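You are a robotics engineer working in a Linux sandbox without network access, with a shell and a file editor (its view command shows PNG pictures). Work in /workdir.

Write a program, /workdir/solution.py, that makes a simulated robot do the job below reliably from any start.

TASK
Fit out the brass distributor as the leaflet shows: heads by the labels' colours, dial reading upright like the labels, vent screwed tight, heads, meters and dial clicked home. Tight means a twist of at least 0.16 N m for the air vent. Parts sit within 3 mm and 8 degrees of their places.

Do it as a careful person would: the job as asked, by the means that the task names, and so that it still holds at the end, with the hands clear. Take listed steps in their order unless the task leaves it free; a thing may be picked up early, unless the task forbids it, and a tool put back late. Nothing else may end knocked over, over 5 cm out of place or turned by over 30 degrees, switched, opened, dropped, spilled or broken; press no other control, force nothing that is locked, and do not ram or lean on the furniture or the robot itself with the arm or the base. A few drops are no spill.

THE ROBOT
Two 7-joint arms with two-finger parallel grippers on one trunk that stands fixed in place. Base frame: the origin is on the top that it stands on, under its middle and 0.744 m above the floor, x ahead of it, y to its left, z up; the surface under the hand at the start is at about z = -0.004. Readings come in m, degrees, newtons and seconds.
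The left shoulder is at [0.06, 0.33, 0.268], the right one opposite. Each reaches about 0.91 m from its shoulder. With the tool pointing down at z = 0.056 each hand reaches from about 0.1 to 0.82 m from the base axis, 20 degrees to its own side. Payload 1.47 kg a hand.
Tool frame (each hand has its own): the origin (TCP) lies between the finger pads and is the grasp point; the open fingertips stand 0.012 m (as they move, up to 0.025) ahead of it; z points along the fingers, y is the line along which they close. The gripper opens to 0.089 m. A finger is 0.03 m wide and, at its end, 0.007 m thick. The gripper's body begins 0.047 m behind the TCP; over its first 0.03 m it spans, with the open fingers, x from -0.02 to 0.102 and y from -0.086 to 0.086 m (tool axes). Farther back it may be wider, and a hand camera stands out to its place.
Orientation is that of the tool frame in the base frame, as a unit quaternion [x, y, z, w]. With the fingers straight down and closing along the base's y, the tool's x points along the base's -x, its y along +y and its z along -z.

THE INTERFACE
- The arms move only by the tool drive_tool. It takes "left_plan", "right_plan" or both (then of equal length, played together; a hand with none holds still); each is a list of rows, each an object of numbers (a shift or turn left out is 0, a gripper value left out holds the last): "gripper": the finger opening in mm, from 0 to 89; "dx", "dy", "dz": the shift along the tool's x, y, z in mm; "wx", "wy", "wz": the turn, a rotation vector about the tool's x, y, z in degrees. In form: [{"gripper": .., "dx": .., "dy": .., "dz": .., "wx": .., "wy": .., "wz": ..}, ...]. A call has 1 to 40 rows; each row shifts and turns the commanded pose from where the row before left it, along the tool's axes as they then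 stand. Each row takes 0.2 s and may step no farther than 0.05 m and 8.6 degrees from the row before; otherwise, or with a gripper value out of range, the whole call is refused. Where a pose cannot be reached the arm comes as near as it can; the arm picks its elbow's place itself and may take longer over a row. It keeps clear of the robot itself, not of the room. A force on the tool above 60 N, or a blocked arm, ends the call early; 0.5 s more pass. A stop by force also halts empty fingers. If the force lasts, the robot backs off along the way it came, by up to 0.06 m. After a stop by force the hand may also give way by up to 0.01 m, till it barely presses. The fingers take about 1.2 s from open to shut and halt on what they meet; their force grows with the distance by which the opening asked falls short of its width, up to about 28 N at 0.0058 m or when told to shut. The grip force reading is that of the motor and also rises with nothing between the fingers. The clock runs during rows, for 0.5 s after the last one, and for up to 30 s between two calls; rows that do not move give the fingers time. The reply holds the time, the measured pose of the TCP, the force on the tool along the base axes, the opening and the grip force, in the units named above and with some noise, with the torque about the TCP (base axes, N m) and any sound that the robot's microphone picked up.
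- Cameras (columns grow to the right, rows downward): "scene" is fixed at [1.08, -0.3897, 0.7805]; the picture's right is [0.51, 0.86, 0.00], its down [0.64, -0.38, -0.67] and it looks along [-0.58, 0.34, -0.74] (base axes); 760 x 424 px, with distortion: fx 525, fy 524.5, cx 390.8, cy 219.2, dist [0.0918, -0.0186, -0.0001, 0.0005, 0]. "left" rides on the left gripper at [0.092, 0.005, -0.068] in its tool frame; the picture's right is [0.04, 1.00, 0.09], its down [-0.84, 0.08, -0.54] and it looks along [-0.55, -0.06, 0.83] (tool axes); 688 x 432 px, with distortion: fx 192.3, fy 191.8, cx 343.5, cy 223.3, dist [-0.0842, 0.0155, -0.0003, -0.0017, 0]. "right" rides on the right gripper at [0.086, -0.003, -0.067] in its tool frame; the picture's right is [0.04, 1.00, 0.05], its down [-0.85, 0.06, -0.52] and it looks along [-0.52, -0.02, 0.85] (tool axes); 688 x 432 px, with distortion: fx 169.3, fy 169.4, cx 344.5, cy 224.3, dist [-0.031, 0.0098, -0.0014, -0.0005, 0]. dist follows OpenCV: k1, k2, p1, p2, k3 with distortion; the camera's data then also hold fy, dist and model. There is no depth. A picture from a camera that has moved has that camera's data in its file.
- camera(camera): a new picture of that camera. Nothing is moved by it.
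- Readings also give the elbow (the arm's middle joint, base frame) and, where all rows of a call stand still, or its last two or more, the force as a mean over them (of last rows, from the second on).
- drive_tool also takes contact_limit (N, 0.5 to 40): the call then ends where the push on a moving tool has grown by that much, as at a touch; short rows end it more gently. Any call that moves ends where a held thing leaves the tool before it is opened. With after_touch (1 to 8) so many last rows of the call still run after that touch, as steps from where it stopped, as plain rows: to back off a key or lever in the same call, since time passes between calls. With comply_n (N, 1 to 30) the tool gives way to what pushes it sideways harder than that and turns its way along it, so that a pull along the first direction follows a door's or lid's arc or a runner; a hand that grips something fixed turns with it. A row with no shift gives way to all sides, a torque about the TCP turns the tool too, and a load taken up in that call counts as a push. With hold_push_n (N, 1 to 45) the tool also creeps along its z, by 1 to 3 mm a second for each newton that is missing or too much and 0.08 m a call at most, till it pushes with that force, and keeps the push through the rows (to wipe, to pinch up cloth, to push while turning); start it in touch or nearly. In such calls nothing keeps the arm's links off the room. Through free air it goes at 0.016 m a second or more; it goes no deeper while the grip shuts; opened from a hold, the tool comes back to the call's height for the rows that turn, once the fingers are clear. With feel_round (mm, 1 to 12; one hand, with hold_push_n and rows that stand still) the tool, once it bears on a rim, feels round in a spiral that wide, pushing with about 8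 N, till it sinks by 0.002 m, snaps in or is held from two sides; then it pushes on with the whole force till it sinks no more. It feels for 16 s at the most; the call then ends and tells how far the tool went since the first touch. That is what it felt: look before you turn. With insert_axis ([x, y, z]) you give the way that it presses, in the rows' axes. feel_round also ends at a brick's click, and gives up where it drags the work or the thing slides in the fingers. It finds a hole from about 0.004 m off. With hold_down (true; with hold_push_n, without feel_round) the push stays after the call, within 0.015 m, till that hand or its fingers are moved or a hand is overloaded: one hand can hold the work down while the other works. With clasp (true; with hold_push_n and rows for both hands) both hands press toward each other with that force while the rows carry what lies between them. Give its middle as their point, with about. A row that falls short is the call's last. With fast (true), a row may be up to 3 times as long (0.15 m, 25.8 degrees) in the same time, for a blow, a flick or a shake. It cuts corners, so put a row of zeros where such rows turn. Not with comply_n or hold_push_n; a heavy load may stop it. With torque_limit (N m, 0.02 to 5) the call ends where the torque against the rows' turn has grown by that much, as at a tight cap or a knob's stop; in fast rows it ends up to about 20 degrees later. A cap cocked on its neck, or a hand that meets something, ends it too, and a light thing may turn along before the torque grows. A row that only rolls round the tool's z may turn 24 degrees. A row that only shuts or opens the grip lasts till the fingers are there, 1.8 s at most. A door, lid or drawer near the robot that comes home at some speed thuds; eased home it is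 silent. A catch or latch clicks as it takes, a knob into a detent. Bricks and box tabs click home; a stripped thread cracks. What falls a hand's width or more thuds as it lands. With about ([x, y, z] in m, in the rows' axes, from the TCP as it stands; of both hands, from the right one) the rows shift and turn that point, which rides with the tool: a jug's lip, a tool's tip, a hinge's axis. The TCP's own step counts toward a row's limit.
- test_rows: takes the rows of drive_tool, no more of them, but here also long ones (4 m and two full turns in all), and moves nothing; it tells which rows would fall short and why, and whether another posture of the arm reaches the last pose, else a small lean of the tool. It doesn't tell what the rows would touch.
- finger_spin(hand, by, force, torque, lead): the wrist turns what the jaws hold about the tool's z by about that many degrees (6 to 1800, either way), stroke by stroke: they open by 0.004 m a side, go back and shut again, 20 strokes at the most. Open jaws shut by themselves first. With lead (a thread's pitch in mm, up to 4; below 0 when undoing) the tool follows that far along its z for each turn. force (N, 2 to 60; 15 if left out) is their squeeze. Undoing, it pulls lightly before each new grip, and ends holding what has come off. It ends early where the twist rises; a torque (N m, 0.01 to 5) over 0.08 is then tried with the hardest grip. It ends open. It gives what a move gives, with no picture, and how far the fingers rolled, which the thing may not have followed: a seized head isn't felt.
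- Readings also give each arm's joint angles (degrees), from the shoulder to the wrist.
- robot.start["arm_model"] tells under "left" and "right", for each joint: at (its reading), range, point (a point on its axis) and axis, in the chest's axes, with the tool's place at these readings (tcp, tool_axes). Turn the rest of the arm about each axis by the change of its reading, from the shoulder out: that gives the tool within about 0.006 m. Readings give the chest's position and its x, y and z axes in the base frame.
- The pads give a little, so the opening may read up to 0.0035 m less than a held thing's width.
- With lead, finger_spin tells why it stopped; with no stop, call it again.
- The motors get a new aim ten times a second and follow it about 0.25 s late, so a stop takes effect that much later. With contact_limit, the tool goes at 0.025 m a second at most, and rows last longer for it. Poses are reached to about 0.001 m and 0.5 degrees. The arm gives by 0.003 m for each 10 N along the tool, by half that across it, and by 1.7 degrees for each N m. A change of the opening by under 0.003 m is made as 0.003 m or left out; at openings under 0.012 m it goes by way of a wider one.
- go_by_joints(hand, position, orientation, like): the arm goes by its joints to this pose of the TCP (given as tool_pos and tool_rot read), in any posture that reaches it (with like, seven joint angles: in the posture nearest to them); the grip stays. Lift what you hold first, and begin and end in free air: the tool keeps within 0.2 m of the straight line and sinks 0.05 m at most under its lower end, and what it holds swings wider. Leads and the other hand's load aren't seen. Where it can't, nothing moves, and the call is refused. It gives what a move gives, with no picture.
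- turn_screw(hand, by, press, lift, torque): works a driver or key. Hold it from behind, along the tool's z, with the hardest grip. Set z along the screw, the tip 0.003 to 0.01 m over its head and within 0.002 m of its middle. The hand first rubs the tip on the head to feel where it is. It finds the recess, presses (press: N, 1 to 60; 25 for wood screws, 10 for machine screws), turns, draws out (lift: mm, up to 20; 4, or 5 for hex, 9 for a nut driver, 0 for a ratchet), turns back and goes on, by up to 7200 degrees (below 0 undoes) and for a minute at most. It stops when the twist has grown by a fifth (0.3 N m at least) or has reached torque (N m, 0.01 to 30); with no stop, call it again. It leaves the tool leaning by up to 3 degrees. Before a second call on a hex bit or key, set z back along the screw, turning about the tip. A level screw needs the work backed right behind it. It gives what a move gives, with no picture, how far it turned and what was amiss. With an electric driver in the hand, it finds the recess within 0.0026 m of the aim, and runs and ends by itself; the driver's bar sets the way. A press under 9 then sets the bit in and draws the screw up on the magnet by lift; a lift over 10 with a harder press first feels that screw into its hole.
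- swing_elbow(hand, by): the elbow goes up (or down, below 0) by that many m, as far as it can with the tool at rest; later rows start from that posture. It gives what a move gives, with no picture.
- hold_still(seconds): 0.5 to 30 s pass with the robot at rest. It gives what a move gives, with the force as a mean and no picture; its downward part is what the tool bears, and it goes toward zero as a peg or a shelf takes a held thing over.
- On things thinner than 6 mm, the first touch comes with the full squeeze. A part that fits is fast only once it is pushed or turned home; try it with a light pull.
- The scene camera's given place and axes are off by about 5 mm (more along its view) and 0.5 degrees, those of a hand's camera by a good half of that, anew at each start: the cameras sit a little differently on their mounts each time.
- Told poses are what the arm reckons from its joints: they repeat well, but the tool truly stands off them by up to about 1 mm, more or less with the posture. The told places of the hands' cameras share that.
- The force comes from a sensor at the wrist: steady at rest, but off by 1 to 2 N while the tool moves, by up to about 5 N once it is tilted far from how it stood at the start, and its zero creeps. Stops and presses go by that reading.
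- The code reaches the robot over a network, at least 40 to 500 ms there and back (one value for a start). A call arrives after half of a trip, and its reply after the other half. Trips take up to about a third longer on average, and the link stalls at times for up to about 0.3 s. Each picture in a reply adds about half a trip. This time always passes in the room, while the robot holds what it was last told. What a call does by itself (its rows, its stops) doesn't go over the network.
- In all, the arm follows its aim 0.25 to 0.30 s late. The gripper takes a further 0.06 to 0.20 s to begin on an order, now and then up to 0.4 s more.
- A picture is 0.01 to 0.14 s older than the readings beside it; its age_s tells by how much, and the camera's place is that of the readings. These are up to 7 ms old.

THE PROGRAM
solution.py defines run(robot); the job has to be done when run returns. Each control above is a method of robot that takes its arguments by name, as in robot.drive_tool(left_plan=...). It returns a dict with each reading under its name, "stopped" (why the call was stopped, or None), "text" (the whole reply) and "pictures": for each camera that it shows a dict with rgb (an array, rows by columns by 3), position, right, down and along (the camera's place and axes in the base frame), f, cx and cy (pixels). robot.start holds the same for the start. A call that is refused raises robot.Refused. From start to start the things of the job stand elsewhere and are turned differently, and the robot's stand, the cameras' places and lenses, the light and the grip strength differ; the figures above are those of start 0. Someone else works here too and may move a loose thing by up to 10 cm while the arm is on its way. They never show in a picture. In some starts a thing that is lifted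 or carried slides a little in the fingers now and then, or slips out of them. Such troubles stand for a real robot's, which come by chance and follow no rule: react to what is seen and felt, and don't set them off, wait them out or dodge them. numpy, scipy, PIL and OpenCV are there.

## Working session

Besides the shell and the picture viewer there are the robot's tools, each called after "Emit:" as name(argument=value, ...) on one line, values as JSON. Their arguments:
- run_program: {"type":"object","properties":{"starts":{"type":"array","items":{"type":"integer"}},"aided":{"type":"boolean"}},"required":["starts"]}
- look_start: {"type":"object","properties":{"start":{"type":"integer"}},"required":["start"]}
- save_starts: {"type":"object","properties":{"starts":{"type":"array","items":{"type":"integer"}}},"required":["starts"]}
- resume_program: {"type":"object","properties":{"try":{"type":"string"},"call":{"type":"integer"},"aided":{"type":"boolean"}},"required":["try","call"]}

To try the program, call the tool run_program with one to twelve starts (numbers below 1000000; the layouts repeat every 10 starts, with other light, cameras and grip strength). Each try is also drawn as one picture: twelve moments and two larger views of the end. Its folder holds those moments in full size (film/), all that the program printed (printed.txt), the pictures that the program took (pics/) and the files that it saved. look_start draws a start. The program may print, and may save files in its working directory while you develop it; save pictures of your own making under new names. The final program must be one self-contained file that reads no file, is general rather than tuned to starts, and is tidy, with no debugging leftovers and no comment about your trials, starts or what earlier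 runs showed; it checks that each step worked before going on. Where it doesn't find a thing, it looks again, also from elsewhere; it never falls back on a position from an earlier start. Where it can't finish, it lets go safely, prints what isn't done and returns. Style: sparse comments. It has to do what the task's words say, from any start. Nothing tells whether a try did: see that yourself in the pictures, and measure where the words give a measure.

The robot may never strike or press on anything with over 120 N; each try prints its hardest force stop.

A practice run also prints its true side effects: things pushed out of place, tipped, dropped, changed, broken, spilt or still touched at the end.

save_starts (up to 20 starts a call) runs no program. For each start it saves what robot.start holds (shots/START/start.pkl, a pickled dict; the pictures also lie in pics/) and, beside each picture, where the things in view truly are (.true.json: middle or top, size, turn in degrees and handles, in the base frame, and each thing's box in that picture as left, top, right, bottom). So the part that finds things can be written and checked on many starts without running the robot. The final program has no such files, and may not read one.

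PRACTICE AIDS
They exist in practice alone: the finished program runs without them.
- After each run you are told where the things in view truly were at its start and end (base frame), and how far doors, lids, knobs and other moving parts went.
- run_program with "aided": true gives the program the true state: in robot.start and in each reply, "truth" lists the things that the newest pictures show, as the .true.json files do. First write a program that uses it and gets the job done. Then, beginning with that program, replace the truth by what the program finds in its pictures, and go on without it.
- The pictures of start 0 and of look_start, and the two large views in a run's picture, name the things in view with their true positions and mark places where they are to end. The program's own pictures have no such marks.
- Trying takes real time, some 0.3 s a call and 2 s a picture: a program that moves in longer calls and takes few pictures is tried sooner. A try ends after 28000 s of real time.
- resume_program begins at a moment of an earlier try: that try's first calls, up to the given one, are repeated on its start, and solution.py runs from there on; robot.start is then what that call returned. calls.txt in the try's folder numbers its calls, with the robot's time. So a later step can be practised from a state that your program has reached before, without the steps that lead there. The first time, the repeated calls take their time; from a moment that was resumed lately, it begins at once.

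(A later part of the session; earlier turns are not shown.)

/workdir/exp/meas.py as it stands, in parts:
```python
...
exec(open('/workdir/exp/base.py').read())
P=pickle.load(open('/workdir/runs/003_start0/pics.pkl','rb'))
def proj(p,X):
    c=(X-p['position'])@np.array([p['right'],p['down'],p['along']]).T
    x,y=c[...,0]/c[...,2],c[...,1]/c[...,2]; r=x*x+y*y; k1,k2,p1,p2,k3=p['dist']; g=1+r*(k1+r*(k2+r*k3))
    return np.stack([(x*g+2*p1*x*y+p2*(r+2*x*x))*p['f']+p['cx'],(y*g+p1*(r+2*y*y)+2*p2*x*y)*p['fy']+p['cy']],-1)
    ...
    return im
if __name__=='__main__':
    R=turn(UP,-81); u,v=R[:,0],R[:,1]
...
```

View /workdir/v/a.png

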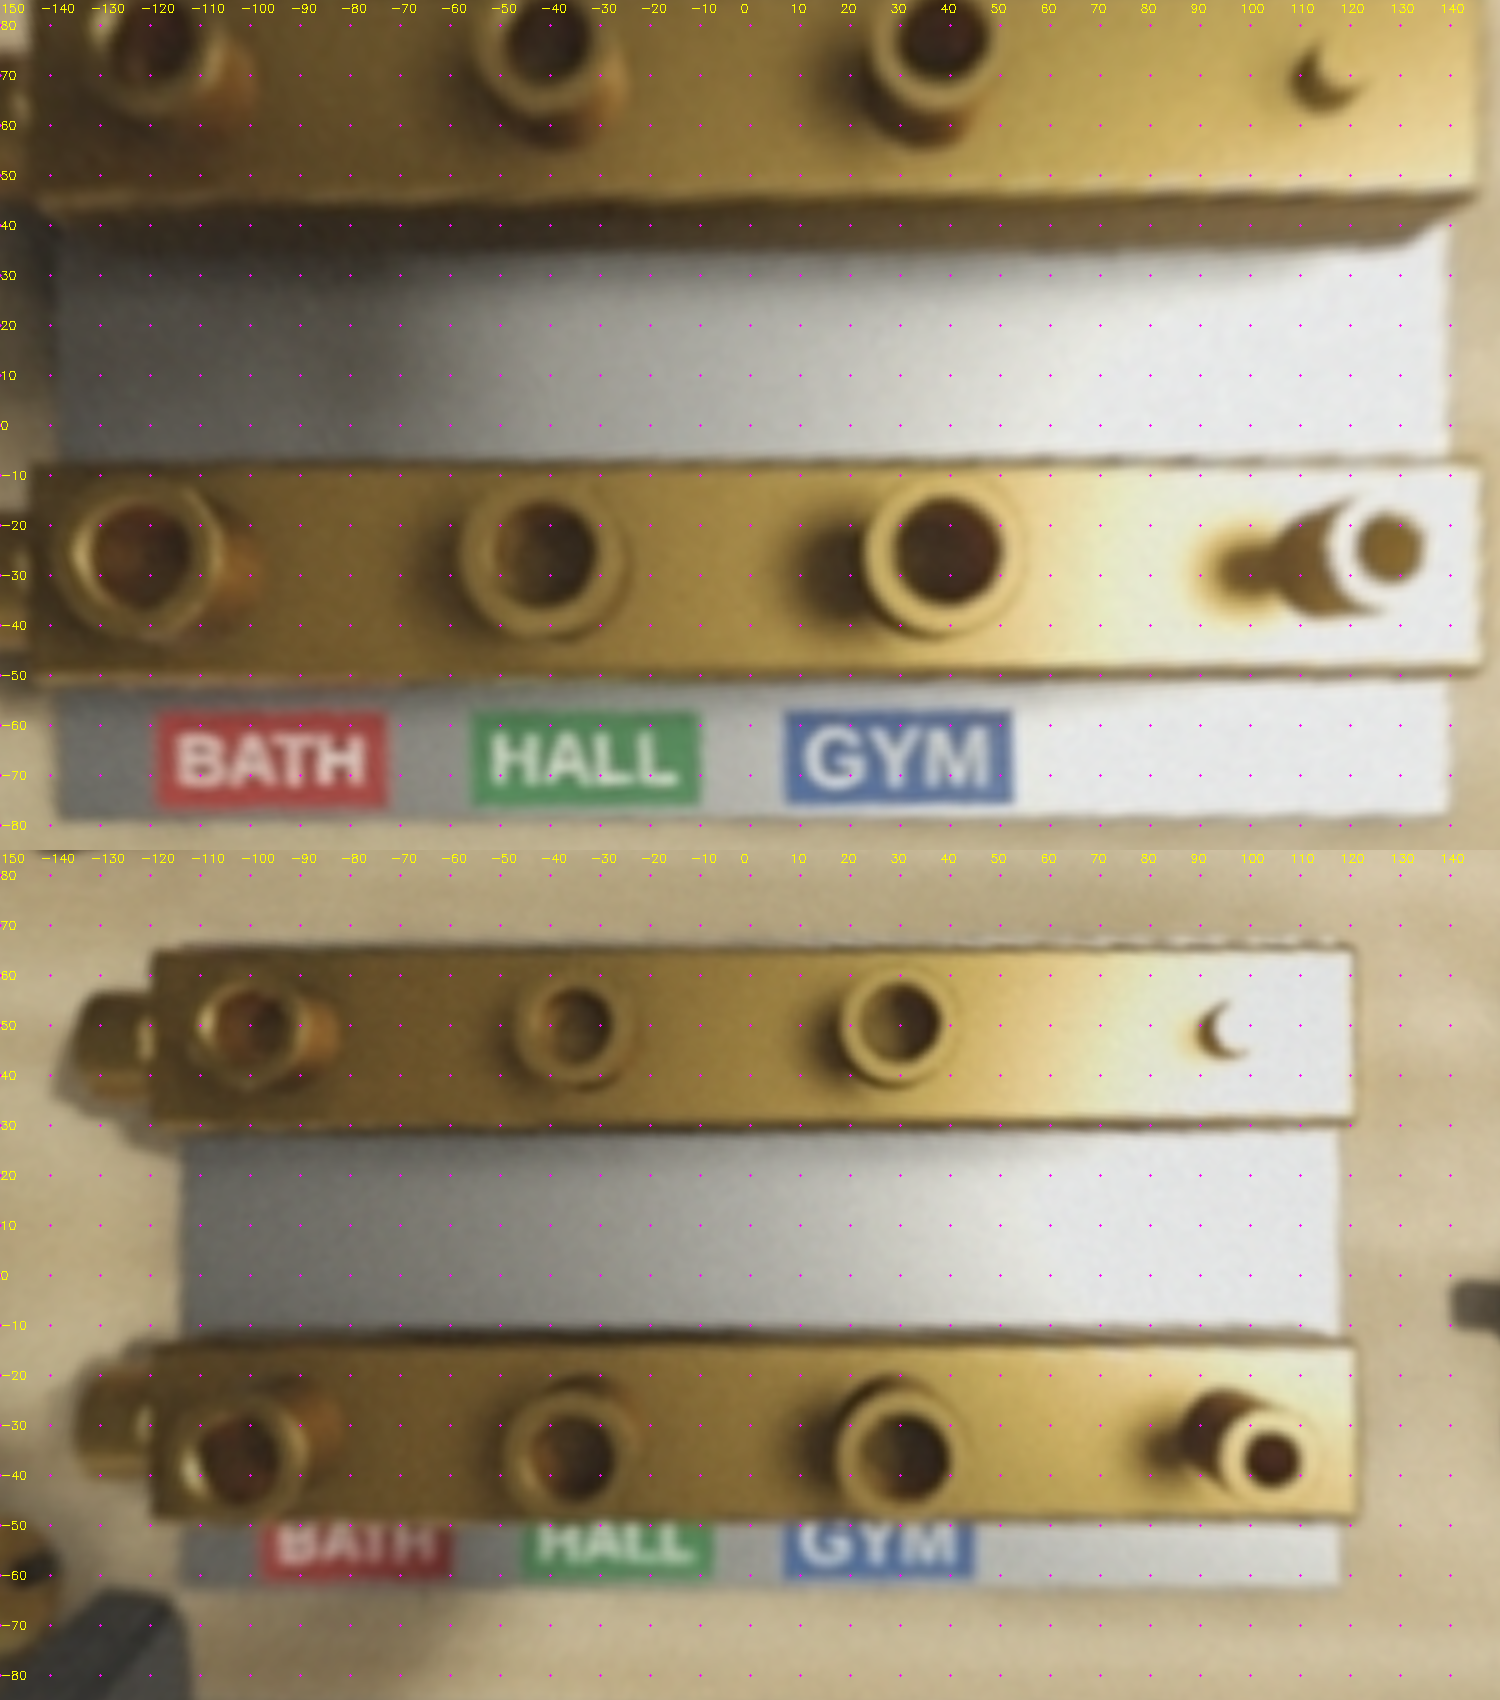

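View /workdir/v/b.png

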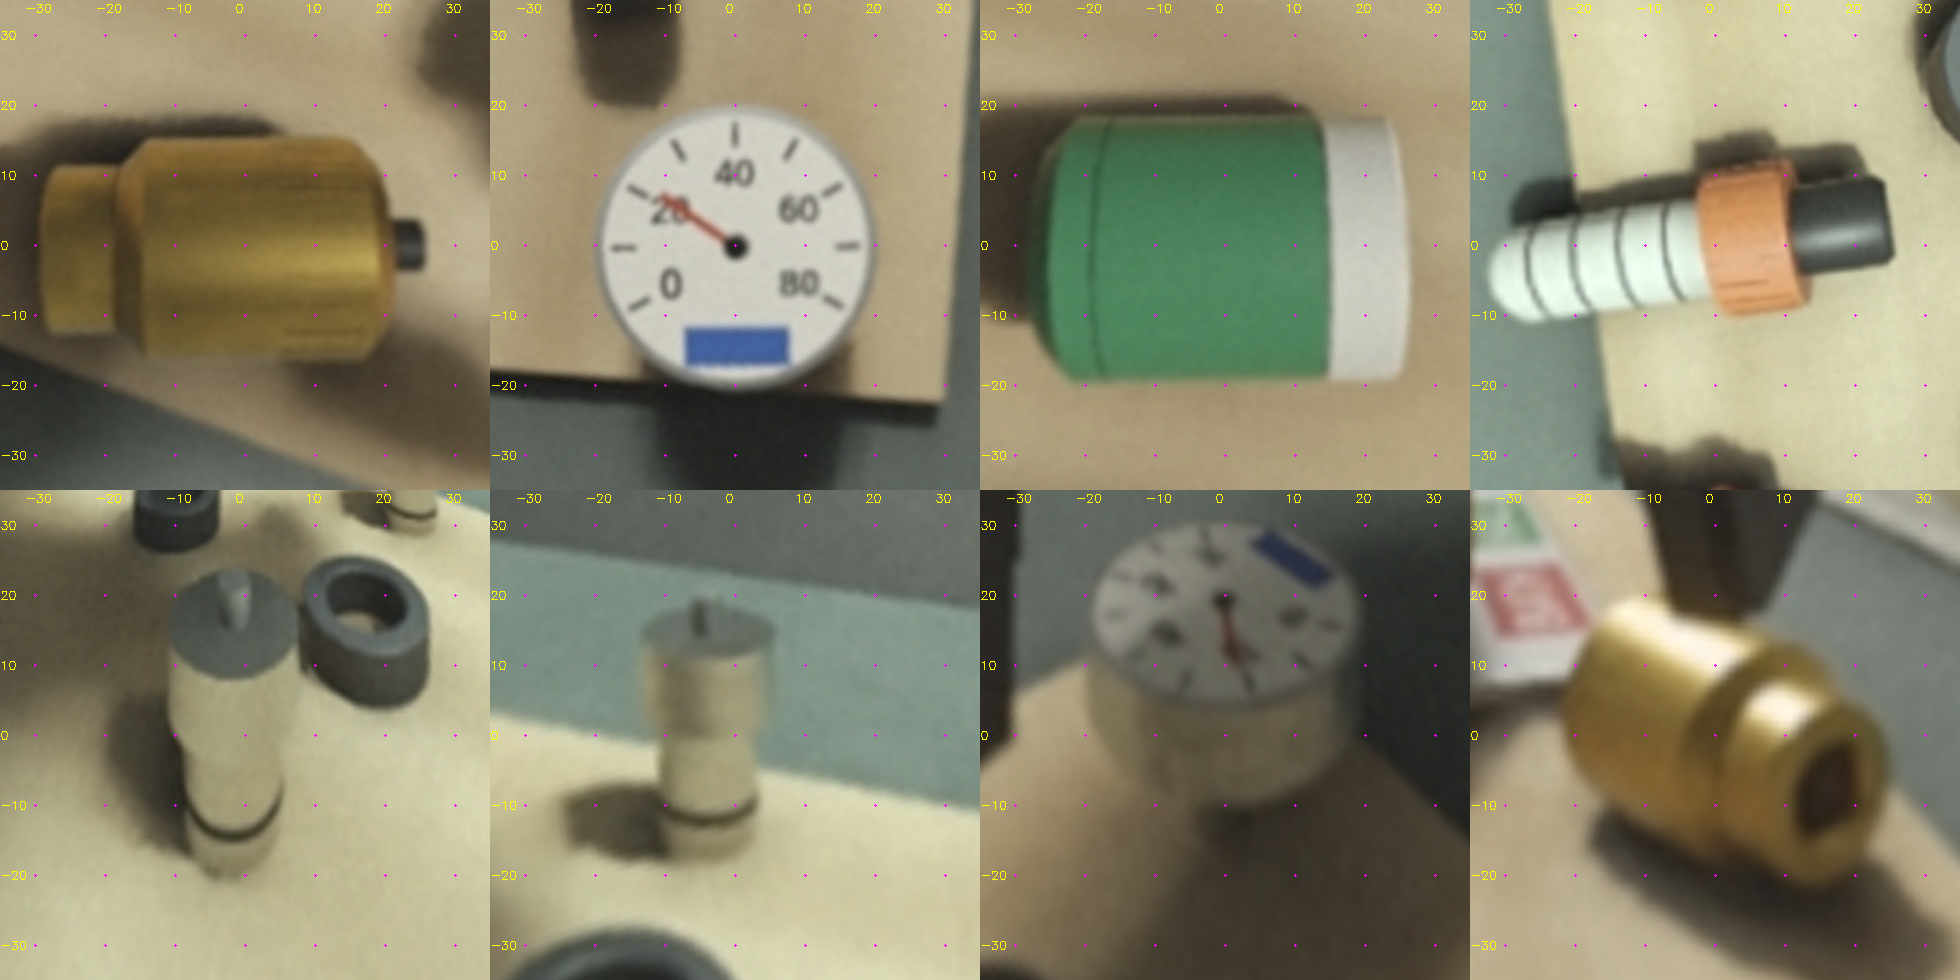

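```bash
cd /workdir; cat > src/a_basics.py <<'EOF'
"""Fits out the brass distributor: vent, flow meters, valve inserts, valve heads, dial."""
import copy
import itertools

import cv2
import numpy as np
from scipy.spatial.transform import Rotation

MM = 0.001
EX, EY, UP = np.eye(3)
HANDS = ("left", "right")
COLOURS = ("red", "green", "blue")


def norm(v):
    return np.sqrt(np.sum(np.square(v), axis=-1))


def unit(v):
    v = np.asarray(v, float)
    return v / (norm(v)[..., None] + 1e-12)


def rotation(vector):
    return Rotation.from_rotvec(vector).as_matrix()


def rotvec(matrix):
    return Rotation.from_matrix(matrix).as_rotvec()


def turn(axis, degrees):
    return rotation(unit(axis) * np.radians(degrees))


def angle_between(a, b):
    return np.degrees(np.arctan2(norm(np.cross(a, b)), np.dot(a, b)))


def swing(a, b):
    """The smallest rotation that takes direction a to direction b."""
    axis = np.cross(a, b)
    if norm(axis) < 1e-8:
        axis = np.cross(a, EX if abs(a[0]) < 0.9 else EY)
    return turn(axis, angle_between(a, b))


def heading(v):
    return np.degrees(np.arctan2(v[1], v[0]))


def wrap(degrees):
    return (degrees + 180) % 360 - 180


def grid(xs, ys, zs=(0.0,)):
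    return np.stack(np.meshgrid(xs, ys, zs, indexing="ij"), -1).reshape(-1, 3).astype(float)
EOF
cat > src/b_shapes.py <<'EOF'
# ---------------------------------------------------------------- shapes (in mm)

class Box:
    def __init__(self, x, y, z, spacing=8):
        low, high = np.array([x, y, z], float).T
        self.middle, self.half = (low + high) / 2, (high - low) / 2
        points, tangents = [], []
        for k in range(3):
            count = int(2 * self.half[k] / spacing)
            spans = [(high[j],) if self.half[j] < 2 else (low[j], high[j]) for j in range(3)]
            spans[k] = np.linspace(low[k], high[k], count + 2)[1:-1]
            points.append(grid(*spans))
            tangents.append(np.tile(np.eye(3)[k], (len(points[-1]), 1)))
        self.points, self.tangents = np.vstack(points), np.vstack(tangents)

    def distance(self, x):
        d = np.abs(x - self.middle) - self.half
        return norm(np.maximum(d, 0)) + np.minimum(d.max(-1), 0)

    def edges(self, eye):
        return self.points, self.tangents, np.ones(len(self.points), bool)


class Lathe:
    """A turned shape. Profile rows: height, radius, whether a line shows there, paint up to the next row."""

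    def __init__(self, profile, at=(0, 0), spacing=2.5):
        self.z, self.r, self.lined = np.array([row[:3] for row in profile], float).T
        self.paints = [row[3] for row in profile[:-1]]
        self.offset = np.array([*at, 0.0])
        self.length, self.radius = self.z.max(), self.r.max()
        dz, dr = np.diff(self.z), np.diff(self.r)
        size = np.hypot(dz, dr)
        self.nr, self.nz = dz / size, -dr / size
        rings = [(i, a) for i in range(1, len(self.z) - 1)
                 for a in np.linspace(0, 2 * np.pi, max(8, round(6.3 * self.r[i] / spacing)), endpoint=False)]
        self.ring = np.array([i for i, _ in rings])
        self.ring_out = np.array([(np.cos(a), np.sin(a), 0) for _, a in rings])
        sides = [(i, t) for i in range(len(dz)) if dz[i] > 2
                 for t in np.linspace(0, 1, 2 * max(1, round(size[i] / spacing)) + 1)[1::2]]
        self.side = np.array([i for i, _ in sides])
        along = np.array([t for _, t in sides])
        self.side_z = self.z[self.side] + along * dz[self.side]
        self.side_r = self.r[self.side] + along * dr[self.side]
        self.drums = [(self.z[i], self.z[i + 1], (self.r[i] + self.r[i + 1]) / 2) for i in np.flatnonzero(dz > 0)]

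    def distance(self, x):
        x = x - self.offset
        r, z = np.hypot(x[..., 0], x[..., 1]), x[..., 2]
        best = np.inf
        for low, high, radius in self.drums:
            a, b = r - radius, np.maximum(low - z, z - high)
            inside = np.maximum(a, np.maximum(self.z[0] - z, z - self.length))
            best = np.minimum(best, np.where((a < 0) & (b <= 0), inside, np.hypot(np.maximum(a, 0), np.maximum(b, 0))))
        return best

    def edges(self, eye):
        eye = eye - self.offset
        i, out = self.ring, self.ring_out
        ring = out * self.r[i, None] + UP * self.z[i, None]
        ray = eye - ring
        outward = np.sum(ray * out, 1)
        below, above = (self.nr[k] * outward + self.nz[k] * ray[:, 2] > 0 for k in (i - 1, i))
        points, tangents = [ring], [out[:, [1, 0, 2]] * (-1, 1, 0)]
        shown = [(below != above) | (below & (self.lined[i] > 0))]
        nr, nz = self.nr[self.side], self.nz[self.side]
        cosine = (self.side_r - nz / nr * (eye[2] - self.side_z)) / (np.hypot(*eye[:2]) + 1e-9)
        for sign in (-1, 1):
            a = np.arctan2(eye[1], eye[0]) + sign * np.arccos(np.clip(cosine, -1, 1))
            out = np.stack([np.cos(a), np.sin(a), 0 * a], 1)
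            points.append(out * self.side_r[:, None] + UP * self.side_z[:, None])
            tangents.append(UP * nr[:, None] - out * nz[:, None])
            shown.append(np.abs(cosine) < 0.9)
        return np.vstack(points) + self.offset, np.vstack(tangents), np.concatenate(shown)


class Union:
    def __init__(self, *members):
        self.members = members

    def distance(self, x):
        return np.min([m.distance(x) for m in self.members], axis=0)

    def edges(self, eye):
        return [np.concatenate(column) for column in zip(*(m.edges(eye) for m in self.members))]


def tube(at, low, high, outer, inner):
    bore = [(high, inner, 1, None)] if inner else []
    return Lathe([(low, 0, 0, None), (low, outer, 1, None), (high, outer, 1, None), *bore, (high, 0, 0)], at, 3.5)


class Body:
    """A shape at a place: position and axes in the base frame, and its size against the nominal one."""

    def __init__(self, shape, p, R, size=1.0):
        self.shape, self.p, self.R, self.size = shape, np.array(p, float), R, size

    def local(self, points):
        return (points - self.p) @ self.R / (self.size * MM)

    def world(self, points):
        return np.asarray(points, float) * (self.size * MM) @ self.R.T + self.p

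    def distance(self, points):
        return self.shape.distance(self.local(points)) * self.size * MM

    def hides(self, points, eye):
        steps = np.array([1.5, 3, 5, 8, 12, 17, 23, 30, 40, 52, 66, 85, 110]) * MM
        probes = points[:, None] + unit(eye - points)[:, None] * steps[:, None]
        return self.distance(probes).min(1) < -0.3 * MM

    def outline(self, eye, others=()):
        points, tangents, shown = self.shape.edges(self.local(eye))
        points, tangents = self.world(points[shown]), tangents[shown] @ self.R.T
        for body in (self, *others):
            keep = ~body.hides(points, eye)
            points, tangents = points[keep], tangents[keep]
        return points, tangents
EOF
cat > exp/geo.py <<'EOF'
import pickle,sys
for f in ('a_basics','b_shapes'): exec(open(f'/workdir/src/{f}.py').read())
class V:
    def __init__(s,p):
        s.pic=p; s.name=p['name']; s.p0=np.array(p['position']); s.A0=Rotation.from_matrix(np.array([p['right'],p['down'],p['along']]).T).as_matrix()
        s.set(np.zeros(6),np.zeros(3))
        L=np.log(cv2.GaussianBlur(p['rgb'].astype('f4'),(0,0),0.6)+25)
        s.img=np.dstack([L.mean(2),(L[...,0]-L[...,1])*1.2,((L[...,0]+L[...,1])/2-L[...,2])*1.2])
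        m=np.ones(L.shape[:2],'u1'); cv2.fillPoly(m,[np.array([(40,432),(245,245),(290,255),(290,345),(410,345),(410,255),(455,255),(640,432)])],0); s.mask=m
    def set(s,c,d): s.eye=s.p0+s.A0@c[:3]+d; s.A=s.A0@rotation(c[3:])
    def project(s,X):
        p=s.pic; c=(X-s.eye)@s.A; z=np.maximum(c[...,2],1e-3)
        x,y=c[...,0]/z,c[...,1]/z; r=np.minimum(x*x+y*y,8); k1,k2,p1,p2,k3=p['dist']; g=1+r*(k1+r*(k2+r*k3))
        return np.stack([(x*g+2*p1*x*y+p2*(r+2*x*x))*p['f']+p['cx'],(y*g+p1*(r+2*y*y)+2*p2*x*y)*p['fy']+p['cy']],-1)
def solve(build,par,sig,views,cams,sched,fitcam=True,vs=0.0005,offs=None,verbose=True):
    names=list(par); x=np.array([par[k] for k in names],float); x0=x.copy(); n=len(x)
    S=np.array([sig.get(k,sig['*']) for k in names]); cn=list(cams)
    offs=np.zeros((len(views),3)) if offs is None else offs
    N=n+6*len(cn)+3*len(views)
    for w in sched:
        B=build(dict(zip(names,x))); Bs=[build(dict(zip(names,x+1e-3*e))) for e in np.eye(n)]
        H=np.zeros((N,N)); g=np.zeros(N); res=[]
        for vi,v in enumerate(views):
            v.set(cams[v.name],offs[vi]); v.draw=[]
            for bi,b in enumerate(B):
                P,T,sh=b.shape.edges(b.local(v.eye)); X=b.world(P); T=T@b.R.T
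                uv=v.project(X); h,wd=v.mask.shape
                sh=sh&(uv[:,0]>8)&(uv[:,0]<wd-8)&(uv[:,1]>8)&(uv[:,1]<h-8)&(((X-v.eye)@v.A[:,2])>0.5*norm(X-v.eye))&(norm(X-v.eye)<0.4)
                idx=np.flatnonzero(sh); idx=idx[v.mask[uv[idx,1].astype(int),uv[idx,0].astype(int)]>0]
                if len(idx)<5: continue
                for o in B+OCC: idx=idx[~o.hides(X[idx],v.eye)] if len(idx) else idx
                if len(idx)<5: continue
                X,T,uv=X[idx],T[idx],uv[idx]
                t=unit(v.project(X+T*1e-4)-uv); nn=t[:,::-1]*(1,-1)
                d=np.arange(-3*w-2,3*w+2.01,0.5)
                pr=cv2.remap(v.img,(uv[:,None]+nn[:,None]*d[:,None]).astype('f4'),None,cv2.INTER_CUBIC)
                G=norm(pr[:,2:]-pr[:,:-2]); d=d[2:-2]; a,m,c=G[:,:-2],G[:,1:-1],G[:,2:]
                pos=d+0.25*(a-c)/np.minimum(a-2*m+c,-1e-6)
                sc=((m>a)&(m>=c))*m*m/(m*m+0.05**2)*np.exp(-np.clip(pos,-50,50)**2/(2*(1.5*w)**2))
                k=sc.argmax(1); r=pos[np.arange(len(k)),k]; wt=sc.max(1); r=np.where(wt>0,r,0); wt=wt/(1+(r/w)**2)/max(w,0.7)**2
                J=np.zeros((len(r),N))
                for j in range(n):
                    bb=Bs[j][bi]; X2=bb.world(bb.shape.edges(bb.local(v.eye))[0])
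                    if len(X2)!=len(P): continue
                    J[:,j]=np.sum((v.project(X2[idx])-uv)*nn,1)/1e-3
                D=np.stack([np.sum((v.project(X+1e-5*e)-uv)*nn,1)/1e-5 for e in np.eye(3)],1)
                if fitcam:
                    o=n+6*cn.index(v.name); J[:,o:o+3]=-D@v.A; J[:,o+3:o+6]=-np.cross(X-v.eye,D)@v.A
                    o=n+6*len(cn)+3*vi; J[:,o:o+3]=-D
                H+=J.T@(J*wt[:,None]); g+=J.T@(wt*r); res.append((r,sc.max(1))); v.draw.append((uv,r,sc.max(1)))
        pri=np.concatenate([1/S**2,np.tile([1/0.003**2]*3+[1/0.006**2]*3,len(cn)),np.full(3*len(views),1/vs**2)])
        cur=np.concatenate([x-x0,*[cams[c] for c in cn],offs.ravel()])
        C=np.linalg.inv(H+np.diag(pri)); dx=C@(g-pri*cur)
        x+=dx[:n]
        if fitcam:
            for i,c in enumerate(cn): cams[c]=cams[c]+dx[n+6*i:n+6*i+6]
            offs+=dx[n+6*len(cn):].reshape(-1,3)
        r,wt=map(np.concatenate,zip(*res))
    print(w,len(r),'rms',np.sqrt((wt*r*r).sum()/wt.sum()),wt.mean())
    print({k:(round(float(a),2),round(float(b),2)) for k,a,b in zip(names,x,np.sqrt(np.diag(C)))})
    return dict(zip(names,x)),offs
OCC=[]
def draw(v,k=3):
    im=cv2.resize(v.pic['rgb'][...,::-1],None,fx=k,fy=k,interpolation=cv2.INTER_CUBIC)
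    for uv,r,w in v.draw:
        for a,b in zip(uv,w): cv2.circle(im,tuple(np.round((a+0.5)*k-0.5).astype(int).tolist()),1,(0,255,0) if b>0.3 else (0,0,255),-1)
    return im
def dist(g):
    xs=[g['x0']+g['dx']*i for i in range(3)]
    D=Union(Box((-136.5,136.5),(-g['pw'],g['pw']),(g['pz']-1,g['pz'])),
      *[Box((g['b0'],g['b1']),(y-g['bw'],y+g['bw']),(g['bz0'],g['bz'])) for y in (g['yf'],g['yb'])],
      *[tube((x,g['yf']),g['bz'],g['vz'],g['vo'],g['vi']) for x in xs],*[tube((x,g['yb']),g['bz'],g['mz'],g['mo'],g['mi']) for x in xs],
      tube((g['xd'],g['yf']),g['bz'],g['dz'],g['do'],g['di']),tube((g['xs'],g['yb']),g['bz'],g['sz'],g['so'],0),
      *[Box((x-g['lw'],x+g['lw']),(g['l0'],g['l1']),(g['pz'],g['pz']),4) for x in xs])
    Bd=Union(Box((-g['BL'],g['BL']),(-g['BW'],g['BW']),(-g['BT'],0),12),
      *[tube((g['r0']+g['rd']*i,g['ry']),0,g['rz'],g['ro'],g['ri']) for i in range(3)],
      *[tube((g['q0']+g['rd']*i,g['qy']),0,g['qz'],g['qo'],g['qi']) for i in range(3)],tube((g['hx'],g['hy']),0,g['hz'],g['ho'],g['hi']))
    return [Body(D,np.array([g['X'],g['Y'],g['Z']])*MM,turn(UP,g['yaw'])),Body(Bd,np.array([g['BX'],g['BY'],g['Z']])*MM,turn(UP,g['Byaw']))]
if __name__=='__main__':
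    P=pickle.load(open('/workdir/runs/003_start0/pics.pkl','rb'))
    views=[V(p) for p in P[:-1]]
    def back(v,u,z):
        p=v.pic; K=np.array([[p['f'],0,p['cx']],[0,p['fy'],p['cy']],[0,0,1]]); n=cv2.undistortPoints(np.array([[u]],float),K,p['dist'])[0,0]; d=v.A@[*n,1]; return v.eye+d*(z-v.eye[2])/d[2]
    for u,z in (((718,181),.016),((788,177),.016),((868,169),.016),((711,301),.017),((775,296),.017),((840,291),.017),((235,336),.025)):
        print(np.round((back(views[4],np.array(u)/1.4,z)-[0.51,-0.076,0])@turn(UP,98)*1000))
    for i in (12,):
        for u in ((1452-963,1372-1208),):pass
EOF
python3 exp/geo.py
```

```text
[-186.  -54.   16.]
[-247.  -55.   16.]
[-311.  -56.   16.]
[-189.   51.   17.]
[-251.   49.   17.]
[-312.   47.   17.]
[288.  61.  25.]
```

```bash
cd /workdir; cat > exp/geo2.py <<'EOF'
import sys; sys.path.insert(0,'exp')
from geo import *
P=pickle.load(open('/workdir/runs/003_start0/pics.pkl','rb'))
views=[V(p) for p in P[4:-1]]
par=dict(X=496,Y=-67,Z=4.5,yaw=-81,pw=76.5,pz=3,b0=-121,b1=121,bw=17.5,bz0=15,bz=45,yf=-31,yb=47.5,x0=-94.5,dx=63,vz=61,vo=12.5,vi=8.5,mz=58,mo=11,mi=7,xd=94.5,dz=63.5,do=8.5,di=5,xs=94.5,sz=52,so=4,lw=22.5,l0=-74,l1=-55.5,
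 BX=510,BY=-76,Byaw=98,BL=365.5,BW=120.2,BT=8.3,r0=-312,rd=62,ry=-55,rz=11,ro=12.5,ri=8,q0=-312,qy=49,qz=12,qo=12,qi=7,hx=288,hy=61,hz=20.5,ho=8,hi=4.5)
cams={'left':np.zeros(6),'right':np.zeros(6)}
par,offs=solve(dist,par,{'*':3,'Z':0.3},views,cams,[3,2,2,1.5,1,1,0.7,0.7])
par,offs=solve(dist,par,{'*':3,'Z':0.3},views,cams,[1,0.7,0.7,0.5],offs=offs)
print({k:np.round(v*1000,1) for k,v in cams.items()}); print(np.round(offs*1000,1).T)
pickle.dump((par,cams,offs),open('exp/cal0.pkl','wb'))
cv2.imwrite('v/a.png',np.vstack([draw(views[8])[150:900,100:1900],draw(views[10])[150:1200,200:2000]]))
EOF
time python3 exp/geo2.py
```

```text
0.7 14933 rms 0.5725150478126334 0.6622589298009466
{'X': (495.41, 0.12), 'Y': (-67.57, 0.13), 'Z': (4.51, 0.24), 'yaw': (-81.03, 0.03), 'pw': (75.97, 0.05), 'pz': (5.87, 0.09), 'b0': (-120.47, 0.1), 'b1': (120.36, 0.1), 'bw': (17.91, 0.02), 'bz0': (17.34, 0.12), 'bz': (42.84, 0.08), 'yf': (-31.29, 0.05), 'yb': (48.63, 0.05), 'x0': (-93.86, 0.08), 'dx': (61.17, 0.04), 'vz': (61.04, 0.09), 'vo': (12.5, 3.0), 'vi': (7.59, 0.04), 'mz': (56.86, 0.1), 'mo': (10.99, 0.03), 'mi': (6.79, 0.04), 'xd': (94.23, 0.09), 'dz': (63.3, 0.11), 'do': (8.8, 0.04), 'di': (4.29, 0.08), 'xs': (93.92, 0.13), 'sz': (50.29, 0.25), 'so': (4.31, 0.08), 'lw': (22.13, 0.07), 'l0': (-73.55, 0.07), 'l1': (-54.92, 0.09), 'BX': (508.67, 0.12), 'BY': (-74.34, 0.16), 'Byaw': (98.6, 0.03), 'BL': (364.76, 0.18), 'BW': (120.49, 0.06), 'BT': (9.61, 0.47), 'r0': (-313.41, 0.17), 'rd': (61.8, 0.06), 'ry': (-52.19, 0.08), 'rz': (10.3, 0.09), 'ro': (12.5, 3.0), 'ri': (7.68, 0.06), 'q0': (-312.16, 0.17), 'qy': (51.11, 0.07), 'qz': (12.57, 0.09), 'qo': (10.65, 0.04), 'qi': (8.56, 0.06), 'hx': (287.81, 0.18), 'hy': (57.34, 0.14), 'hz': (20.87, 0.19), 'ho': (7.91, 0.09), 'hi': (6.31, 0.17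)}
0.5 14998 rms 0.4657028667598938 0.603255910563735
{'X': (495.47, 0.13), 'Y': (-67.42, 0.13), 'Z': (4.46, 0.24), 'yaw': (-81.07, 0.03), 'pw': (76.11, 0.06), 'pz': (6.13, 0.09), 'b0': (-120.55, 0.11), 'b1': (120.66, 0.1), 'bw': (17.98, 0.02), 'bz0': (17.87, 0.13), 'bz': (42.79, 0.09), 'yf': (-31.36, 0.06), 'yb': (48.7, 0.06), 'x0': (-93.85, 0.08), 'dx': (61.2, 0.04), 'vz': (61.08, 0.09), 'vo': (12.5, 3.0), 'vi': (7.6, 0.04), 'mz': (56.87, 0.1), 'mo': (11.05, 0.03), 'mi': (6.8, 0.05), 'xd': (94.37, 0.09), 'dz': (63.45, 0.12), 'do': (8.82, 0.05), 'di': (4.31, 0.09), 'xs': (94.08, 0.14), 'sz': (50.32, 0.27), 'so': (4.32, 0.09), 'lw': (22.14, 0.07), 'l0': (-73.62, 0.08), 'l1': (-55.05, 0.09), 'BX': (508.81, 0.12), 'BY': (-74.67, 0.16), 'Byaw': (98.57, 0.03), 'BL': (364.75, 0.18), 'BW': (120.61, 0.06), 'BT': (10.22, 0.52), 'r0': (-313.29, 0.17), 'rd': (61.82, 0.06), 'ry': (-52.18, 0.08), 'rz': (10.33, 0.1), 'ro': (12.5, 3.0), 'ri': (7.63, 0.07), 'q0': (-311.72, 0.17), 'qy': (51.29, 0.07), 'qz': (12.83, 0.1), 'qo': (10.39, 0.04), 'qi': (9.1, 0.06), 'hx': (287.99, 0.19), 'hy': (58.12, 0.14), 'hz': (20.88, 0.2), 'ho': (7.68, 0.09), 'hi': (6.78, 0.17)}
{'left': array([ 0.6,  0.5,  2.2,  1.6, -3.2,  2.8]), 'right': array([-0.4, -1.2, -1.3,  1.8, -4. ,  0.5])}
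[[ 1.   0.3  0.6  0.3  0.2  0.6  0.4  0.4  0.3  0.4 -0.2 -0.6 -0.7 -0.3
  -0.  -1.1 -1.5 -0.7 -0.8  0.3  1.1  0.2]
 [-0.   0.1  0.3  0.4 -0.1  0.1 -0.2  0.2  0.  -0.1 -0.5 -0.4 -0.1 -0.5
   0.1  0.5  0.2  0.3  0.8  0.2 -1.5  0.2]
 [ 0.2 -0.3 -0.3 -0.2 -0.3  0.4  0.3 -0.   0.1  0.2  0.8  0.2 -0.3 -0.2
  -0.4  0.3 -1.1 -0.1 -1.   0.7  0.1  0.8]]
real	0m21.203s
user	0m40.688s
sys	0m0.136s
```

View /workdir/v/a.png

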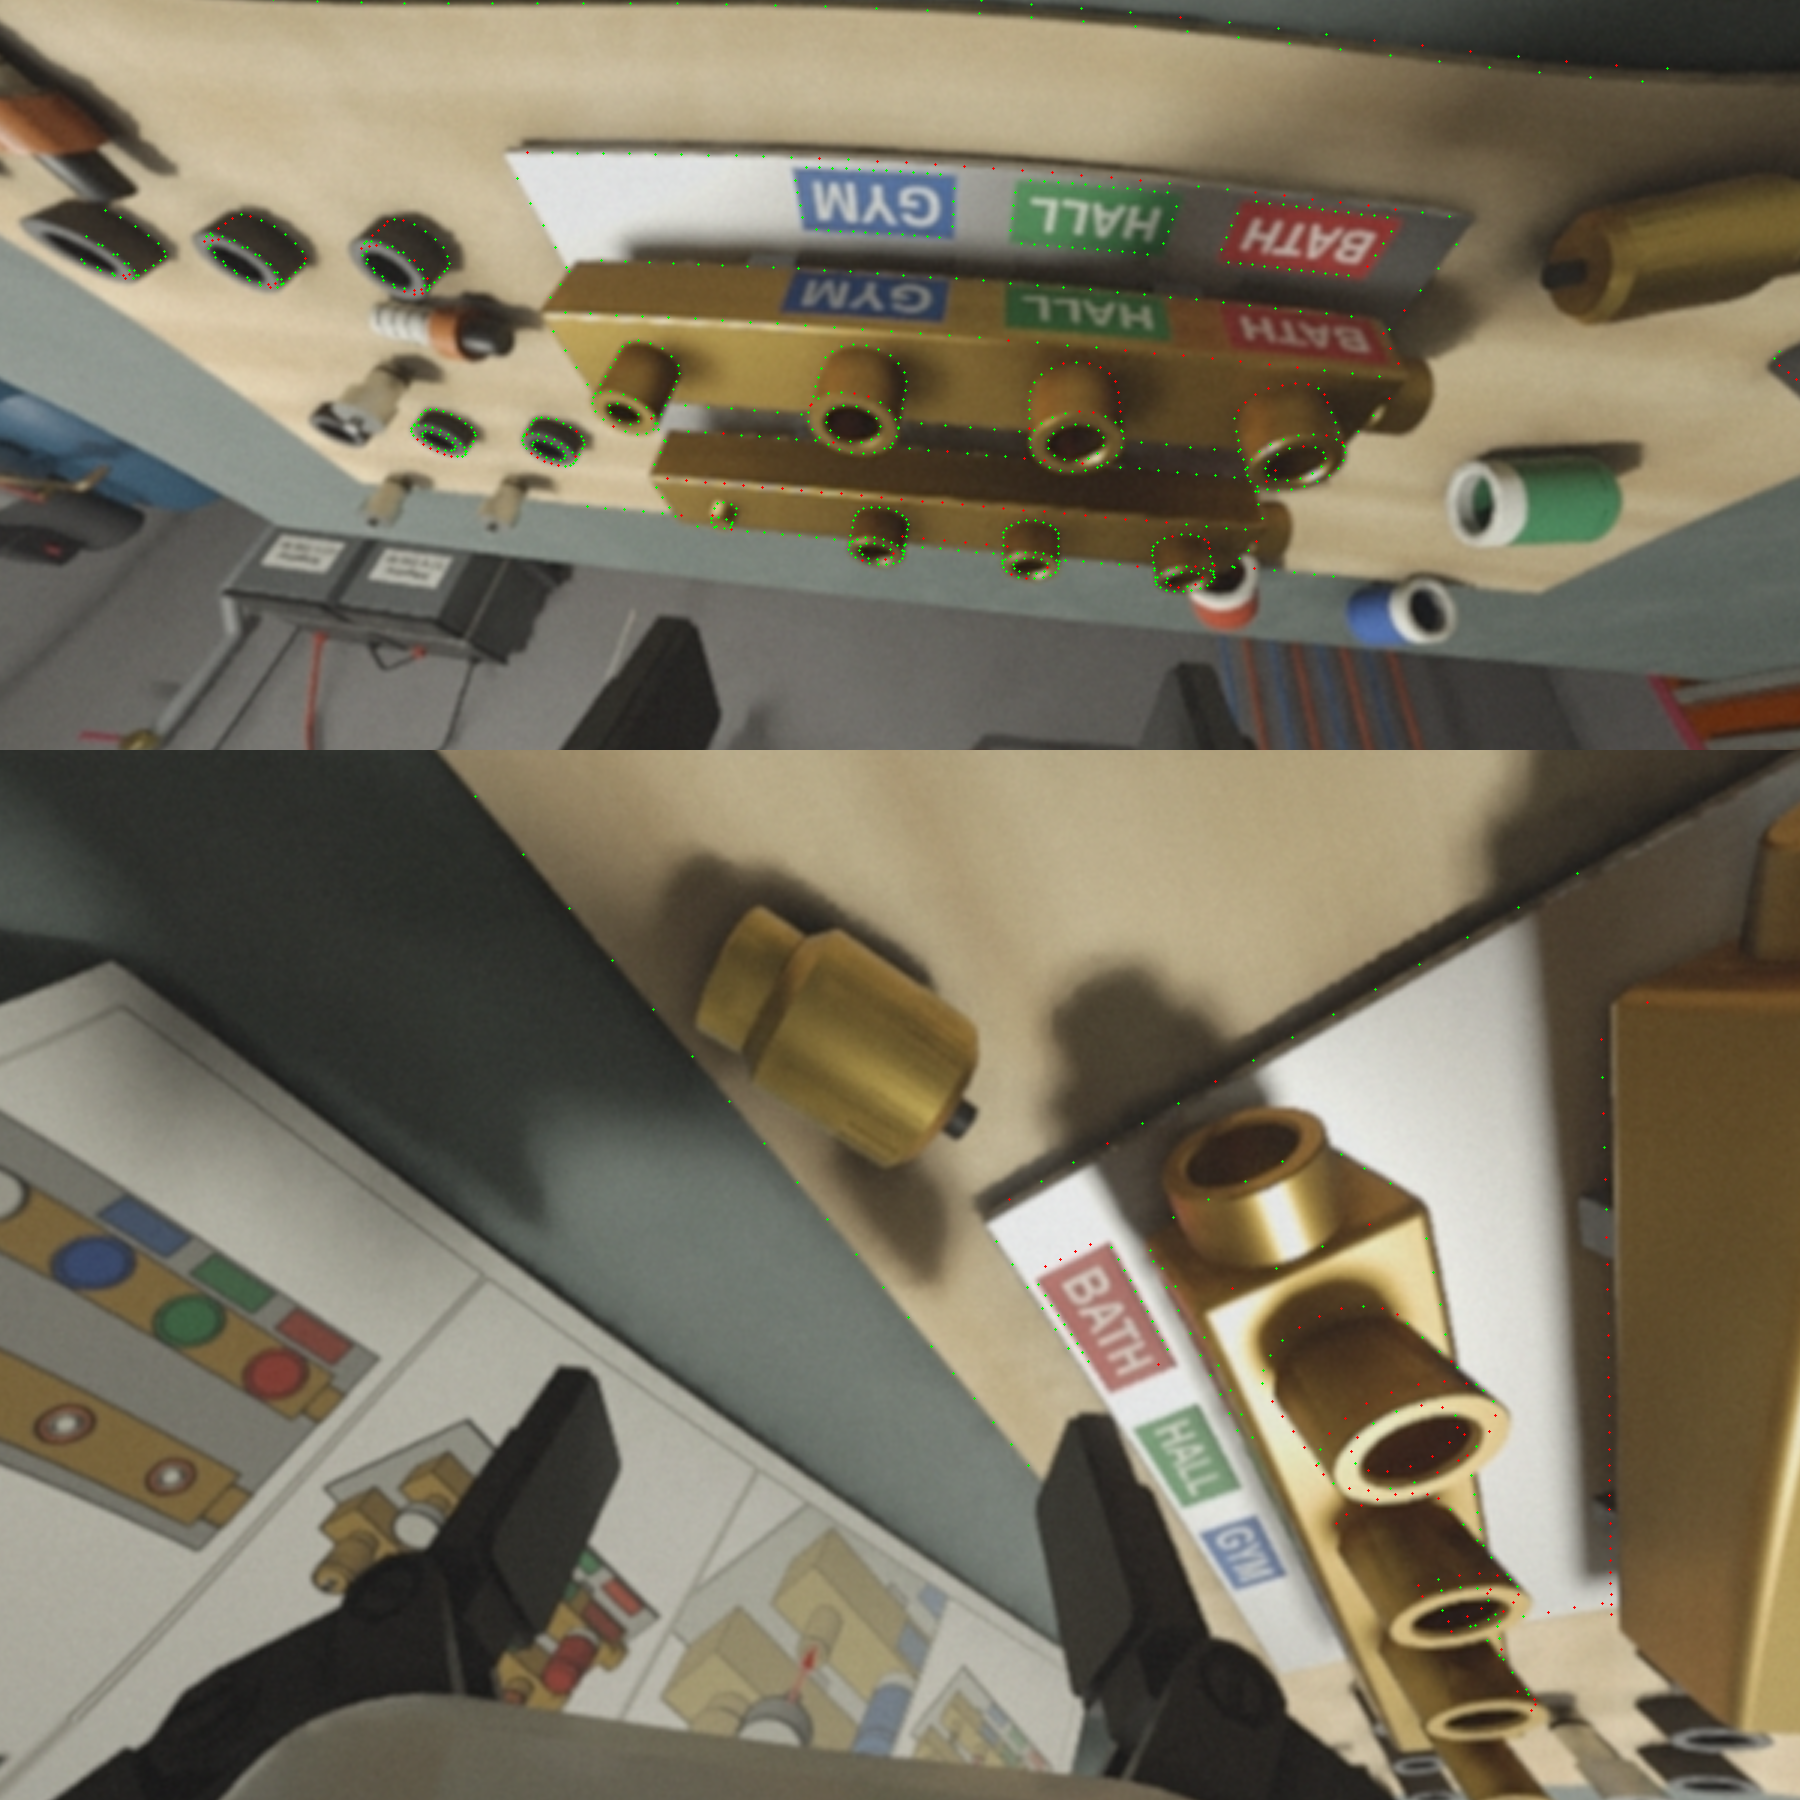

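```bash
cd /workdir; python3 - <<'EOF'
s=open('exp/geo.py').read()
s=s.replace("L=np.log(cv2.GaussianBlur(p['rgb'].astype('f4'),(0,0),0.6)+25)","L=cv2.GaussianBlur(p['rgb'].astype('f4'),(0,0),0.5)")
s=s.replace("d=np.arange(-3*w-2,3*w+2.01,0.5)","w=max(w0*0.8,w0*v.pic['f']*0.001/np.percentile((X-v.eye)@v.A[:,2],30)); d=np.arange(-3*w-2,3*w+2.01,0.5)")
s=s.replace("for w in sched:","for w0 in sched:")
s=s.replace("sc=((m>a)&(m>=c))*m*m/(m*m+0.05**2)","sc=((m>a)&(m>=c))*m*m/(m*m+(0.05*(pr[:,2:-2,0]+25))**2)")
s=s.replace("(-136.5,136.5)","(g['p0'],g['p0']+g['pl'])")
open('exp/geo.py','w').write(s)
s=open('exp/geo2.py').read()
s=s.replace("pz=3,","pz=5,p0=-136.5,pl=273,").replace("vo=12.5","vo=12.7").replace("ro=12.5","ro=12.7").replace("bz=45","bz=43").replace("bz0=15","bz0=17").replace("dx=63","dx=62").replace("'Z':0.3","'Z':0.3,'b0':0.01").replace("Byaw=98,","Byaw=98.5,").replace("ry=-55","ry=-52").replace("qy=49","qy=51").replace("hy=61","hy=58")
open('exp/geo2.py','w').write(s)
EOF
export OMP_NUM_THREADS=1 OPENBLAS_NUM_THREADS=1; time python3 exp/geo2.py; python3 -c "
import cv2
a=cv2.imread('v/a.png'); cv2.imwrite('v/a.png',a[950:,900:])"
```

```text
0.5599999999999999 15131 rms 0.6209674352011274 0.727151082953217
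{'X': (495.52, 0.12), 'Y': (-68.09, 0.18), 'Z': (4.54, 0.24), 'yaw': (-81.03, 0.03), 'pw': (75.81, 0.07), 'pz': (6.63, 0.1), 'p0': (-136.33, 0.13), 'pl': (271.56, 0.24), 'b0': (-121.0, 0.01), 'b1': (119.71, 0.22), 'bw': (18.17, 0.03), 'bz0': (17.92, 0.12), 'bz': (42.71, 0.09), 'yf': (-31.26, 0.05), 'yb': (48.47, 0.06), 'x0': (-94.2, 0.1), 'dx': (61.03, 0.06), 'vz': (61.24, 0.1), 'vo': (12.33, 0.03), 'vi': (7.9, 0.04), 'mz': (57.05, 0.11), 'mo': (10.94, 0.03), 'mi': (7.07, 0.04), 'xd': (93.51, 0.2), 'dz': (63.54, 0.12), 'do': (9.02, 0.05), 'di': (4.86, 0.08), 'xs': (93.12, 0.22), 'sz': (50.97, 0.25), 'so': (4.35, 0.09), 'lw': (22.38, 0.07), 'l0': (-73.68, 0.09), 'l1': (-54.93, 0.1), 'BX': (508.71, 0.12), 'BY': (-75.02, 0.18), 'Byaw': (98.61, 0.03), 'BL': (364.93, 0.27), 'BW': (119.98, 0.1), 'BT': (11.76, 0.5), 'r0': (-311.53, 0.26), 'rd': (61.58, 0.07), 'ry': (-51.72, 0.09), 'rz': (10.99, 0.1), 'ro': (12.55, 0.04), 'ri': (8.17, 0.06), 'q0': (-311.01, 0.25), 'qy': (50.96, 0.09), 'qz': (13.22, 0.1), 'qo': (10.73, 0.05), 'qi': (9.62, 0.06), 'hx': (290.07, 0.25), 'hy': (56.12, 0.12), 'hz': (20.48, 0.18), 'ho': (9.61, 0.07), 'hi': (5.25, 0.15)}
0.4 15205 rms 0.4865691931810297 0.6757847609186277
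{'X': (495.49, 0.12), 'Y': (-68.15, 0.18), 'Z': (4.69, 0.24), 'yaw': (-81.06, 0.03), 'pw': (75.71, 0.07), 'pz': (6.49, 0.09), 'p0': (-136.31, 0.12), 'pl': (271.04, 0.22), 'b0': (-121.0, 0.01), 'b1': (119.33, 0.21), 'bw': (18.16, 0.03), 'bz0': (17.66, 0.1), 'bz': (42.66, 0.08), 'yf': (-31.22, 0.05), 'yb': (48.44, 0.06), 'x0': (-94.14, 0.1), 'dx': (60.89, 0.05), 'vz': (61.2, 0.09), 'vo': (12.38, 0.03), 'vi': (7.84, 0.04), 'mz': (56.86, 0.1), 'mo': (11.03, 0.03), 'mi': (7.02, 0.04), 'xd': (93.19, 0.19), 'dz': (63.32, 0.11), 'do': (9.04, 0.04), 'di': (4.8, 0.08), 'xs': (92.86, 0.21), 'sz': (50.81, 0.24), 'so': (4.46, 0.09), 'lw': (22.29, 0.07), 'l0': (-73.48, 0.08), 'l1': (-54.78, 0.09), 'BX': (508.76, 0.12), 'BY': (-75.54, 0.16), 'Byaw': (98.57, 0.03), 'BL': (364.94, 0.26), 'BW': (119.74, 0.09), 'BT': (12.18, 0.48), 'r0': (-309.81, 0.24), 'rd': (61.24, 0.07), 'ry': (-51.62, 0.08), 'rz': (10.99, 0.08), 'ro': (12.58, 0.03), 'ri': (8.16, 0.05), 'q0': (-310.03, 0.23), 'qy': (50.94, 0.08), 'qz': (12.82, 0.09), 'qo': (10.89, 0.04), 'qi': (9.84, 0.06), 'hx': (290.48, 0.23), 'hy': (56.07, 0.11), 'hz': (20.28, 0.16), 'ho': (9.64, 0.06), 'hi': (5.33, 0.11)}
{'left': array([ 0.6,  0.3,  3.2,  1.3, -3.6,  3. ]), 'right': array([-0.3, -2. , -1.7,  0.5, -5.6, -0.3])}
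[[ 0.7  0.1  0.6  0.2  0.1  0.4  0.1  0.2  0.2  0.1 -0.2 -0.3 -0.6 -0.3
  -0.4 -0.3 -0.4 -0.2 -0.5 -0.5  0.4  0.3]
 [-0.   0.   0.2  0.5  0.1  0.2 -0.1  0.3  0.1  0.2 -0.2 -0.3 -0.1  0.2
  -0.6 -0.2 -0.1 -0.   0.9 -0.1 -0.5 -0.5]
 [ 0.3 -0.3 -0.2 -0.1  0.   0.5  0.5 -0.   0.3  0.4 -0.1 -0.1 -0.1 -0.4
  -0.3 -0.6  0.1  0.3  0.2 -0.2 -0.2 -0.3]]
real	0m22.561s
user	0m22.358s
sys	0m0.148s
```

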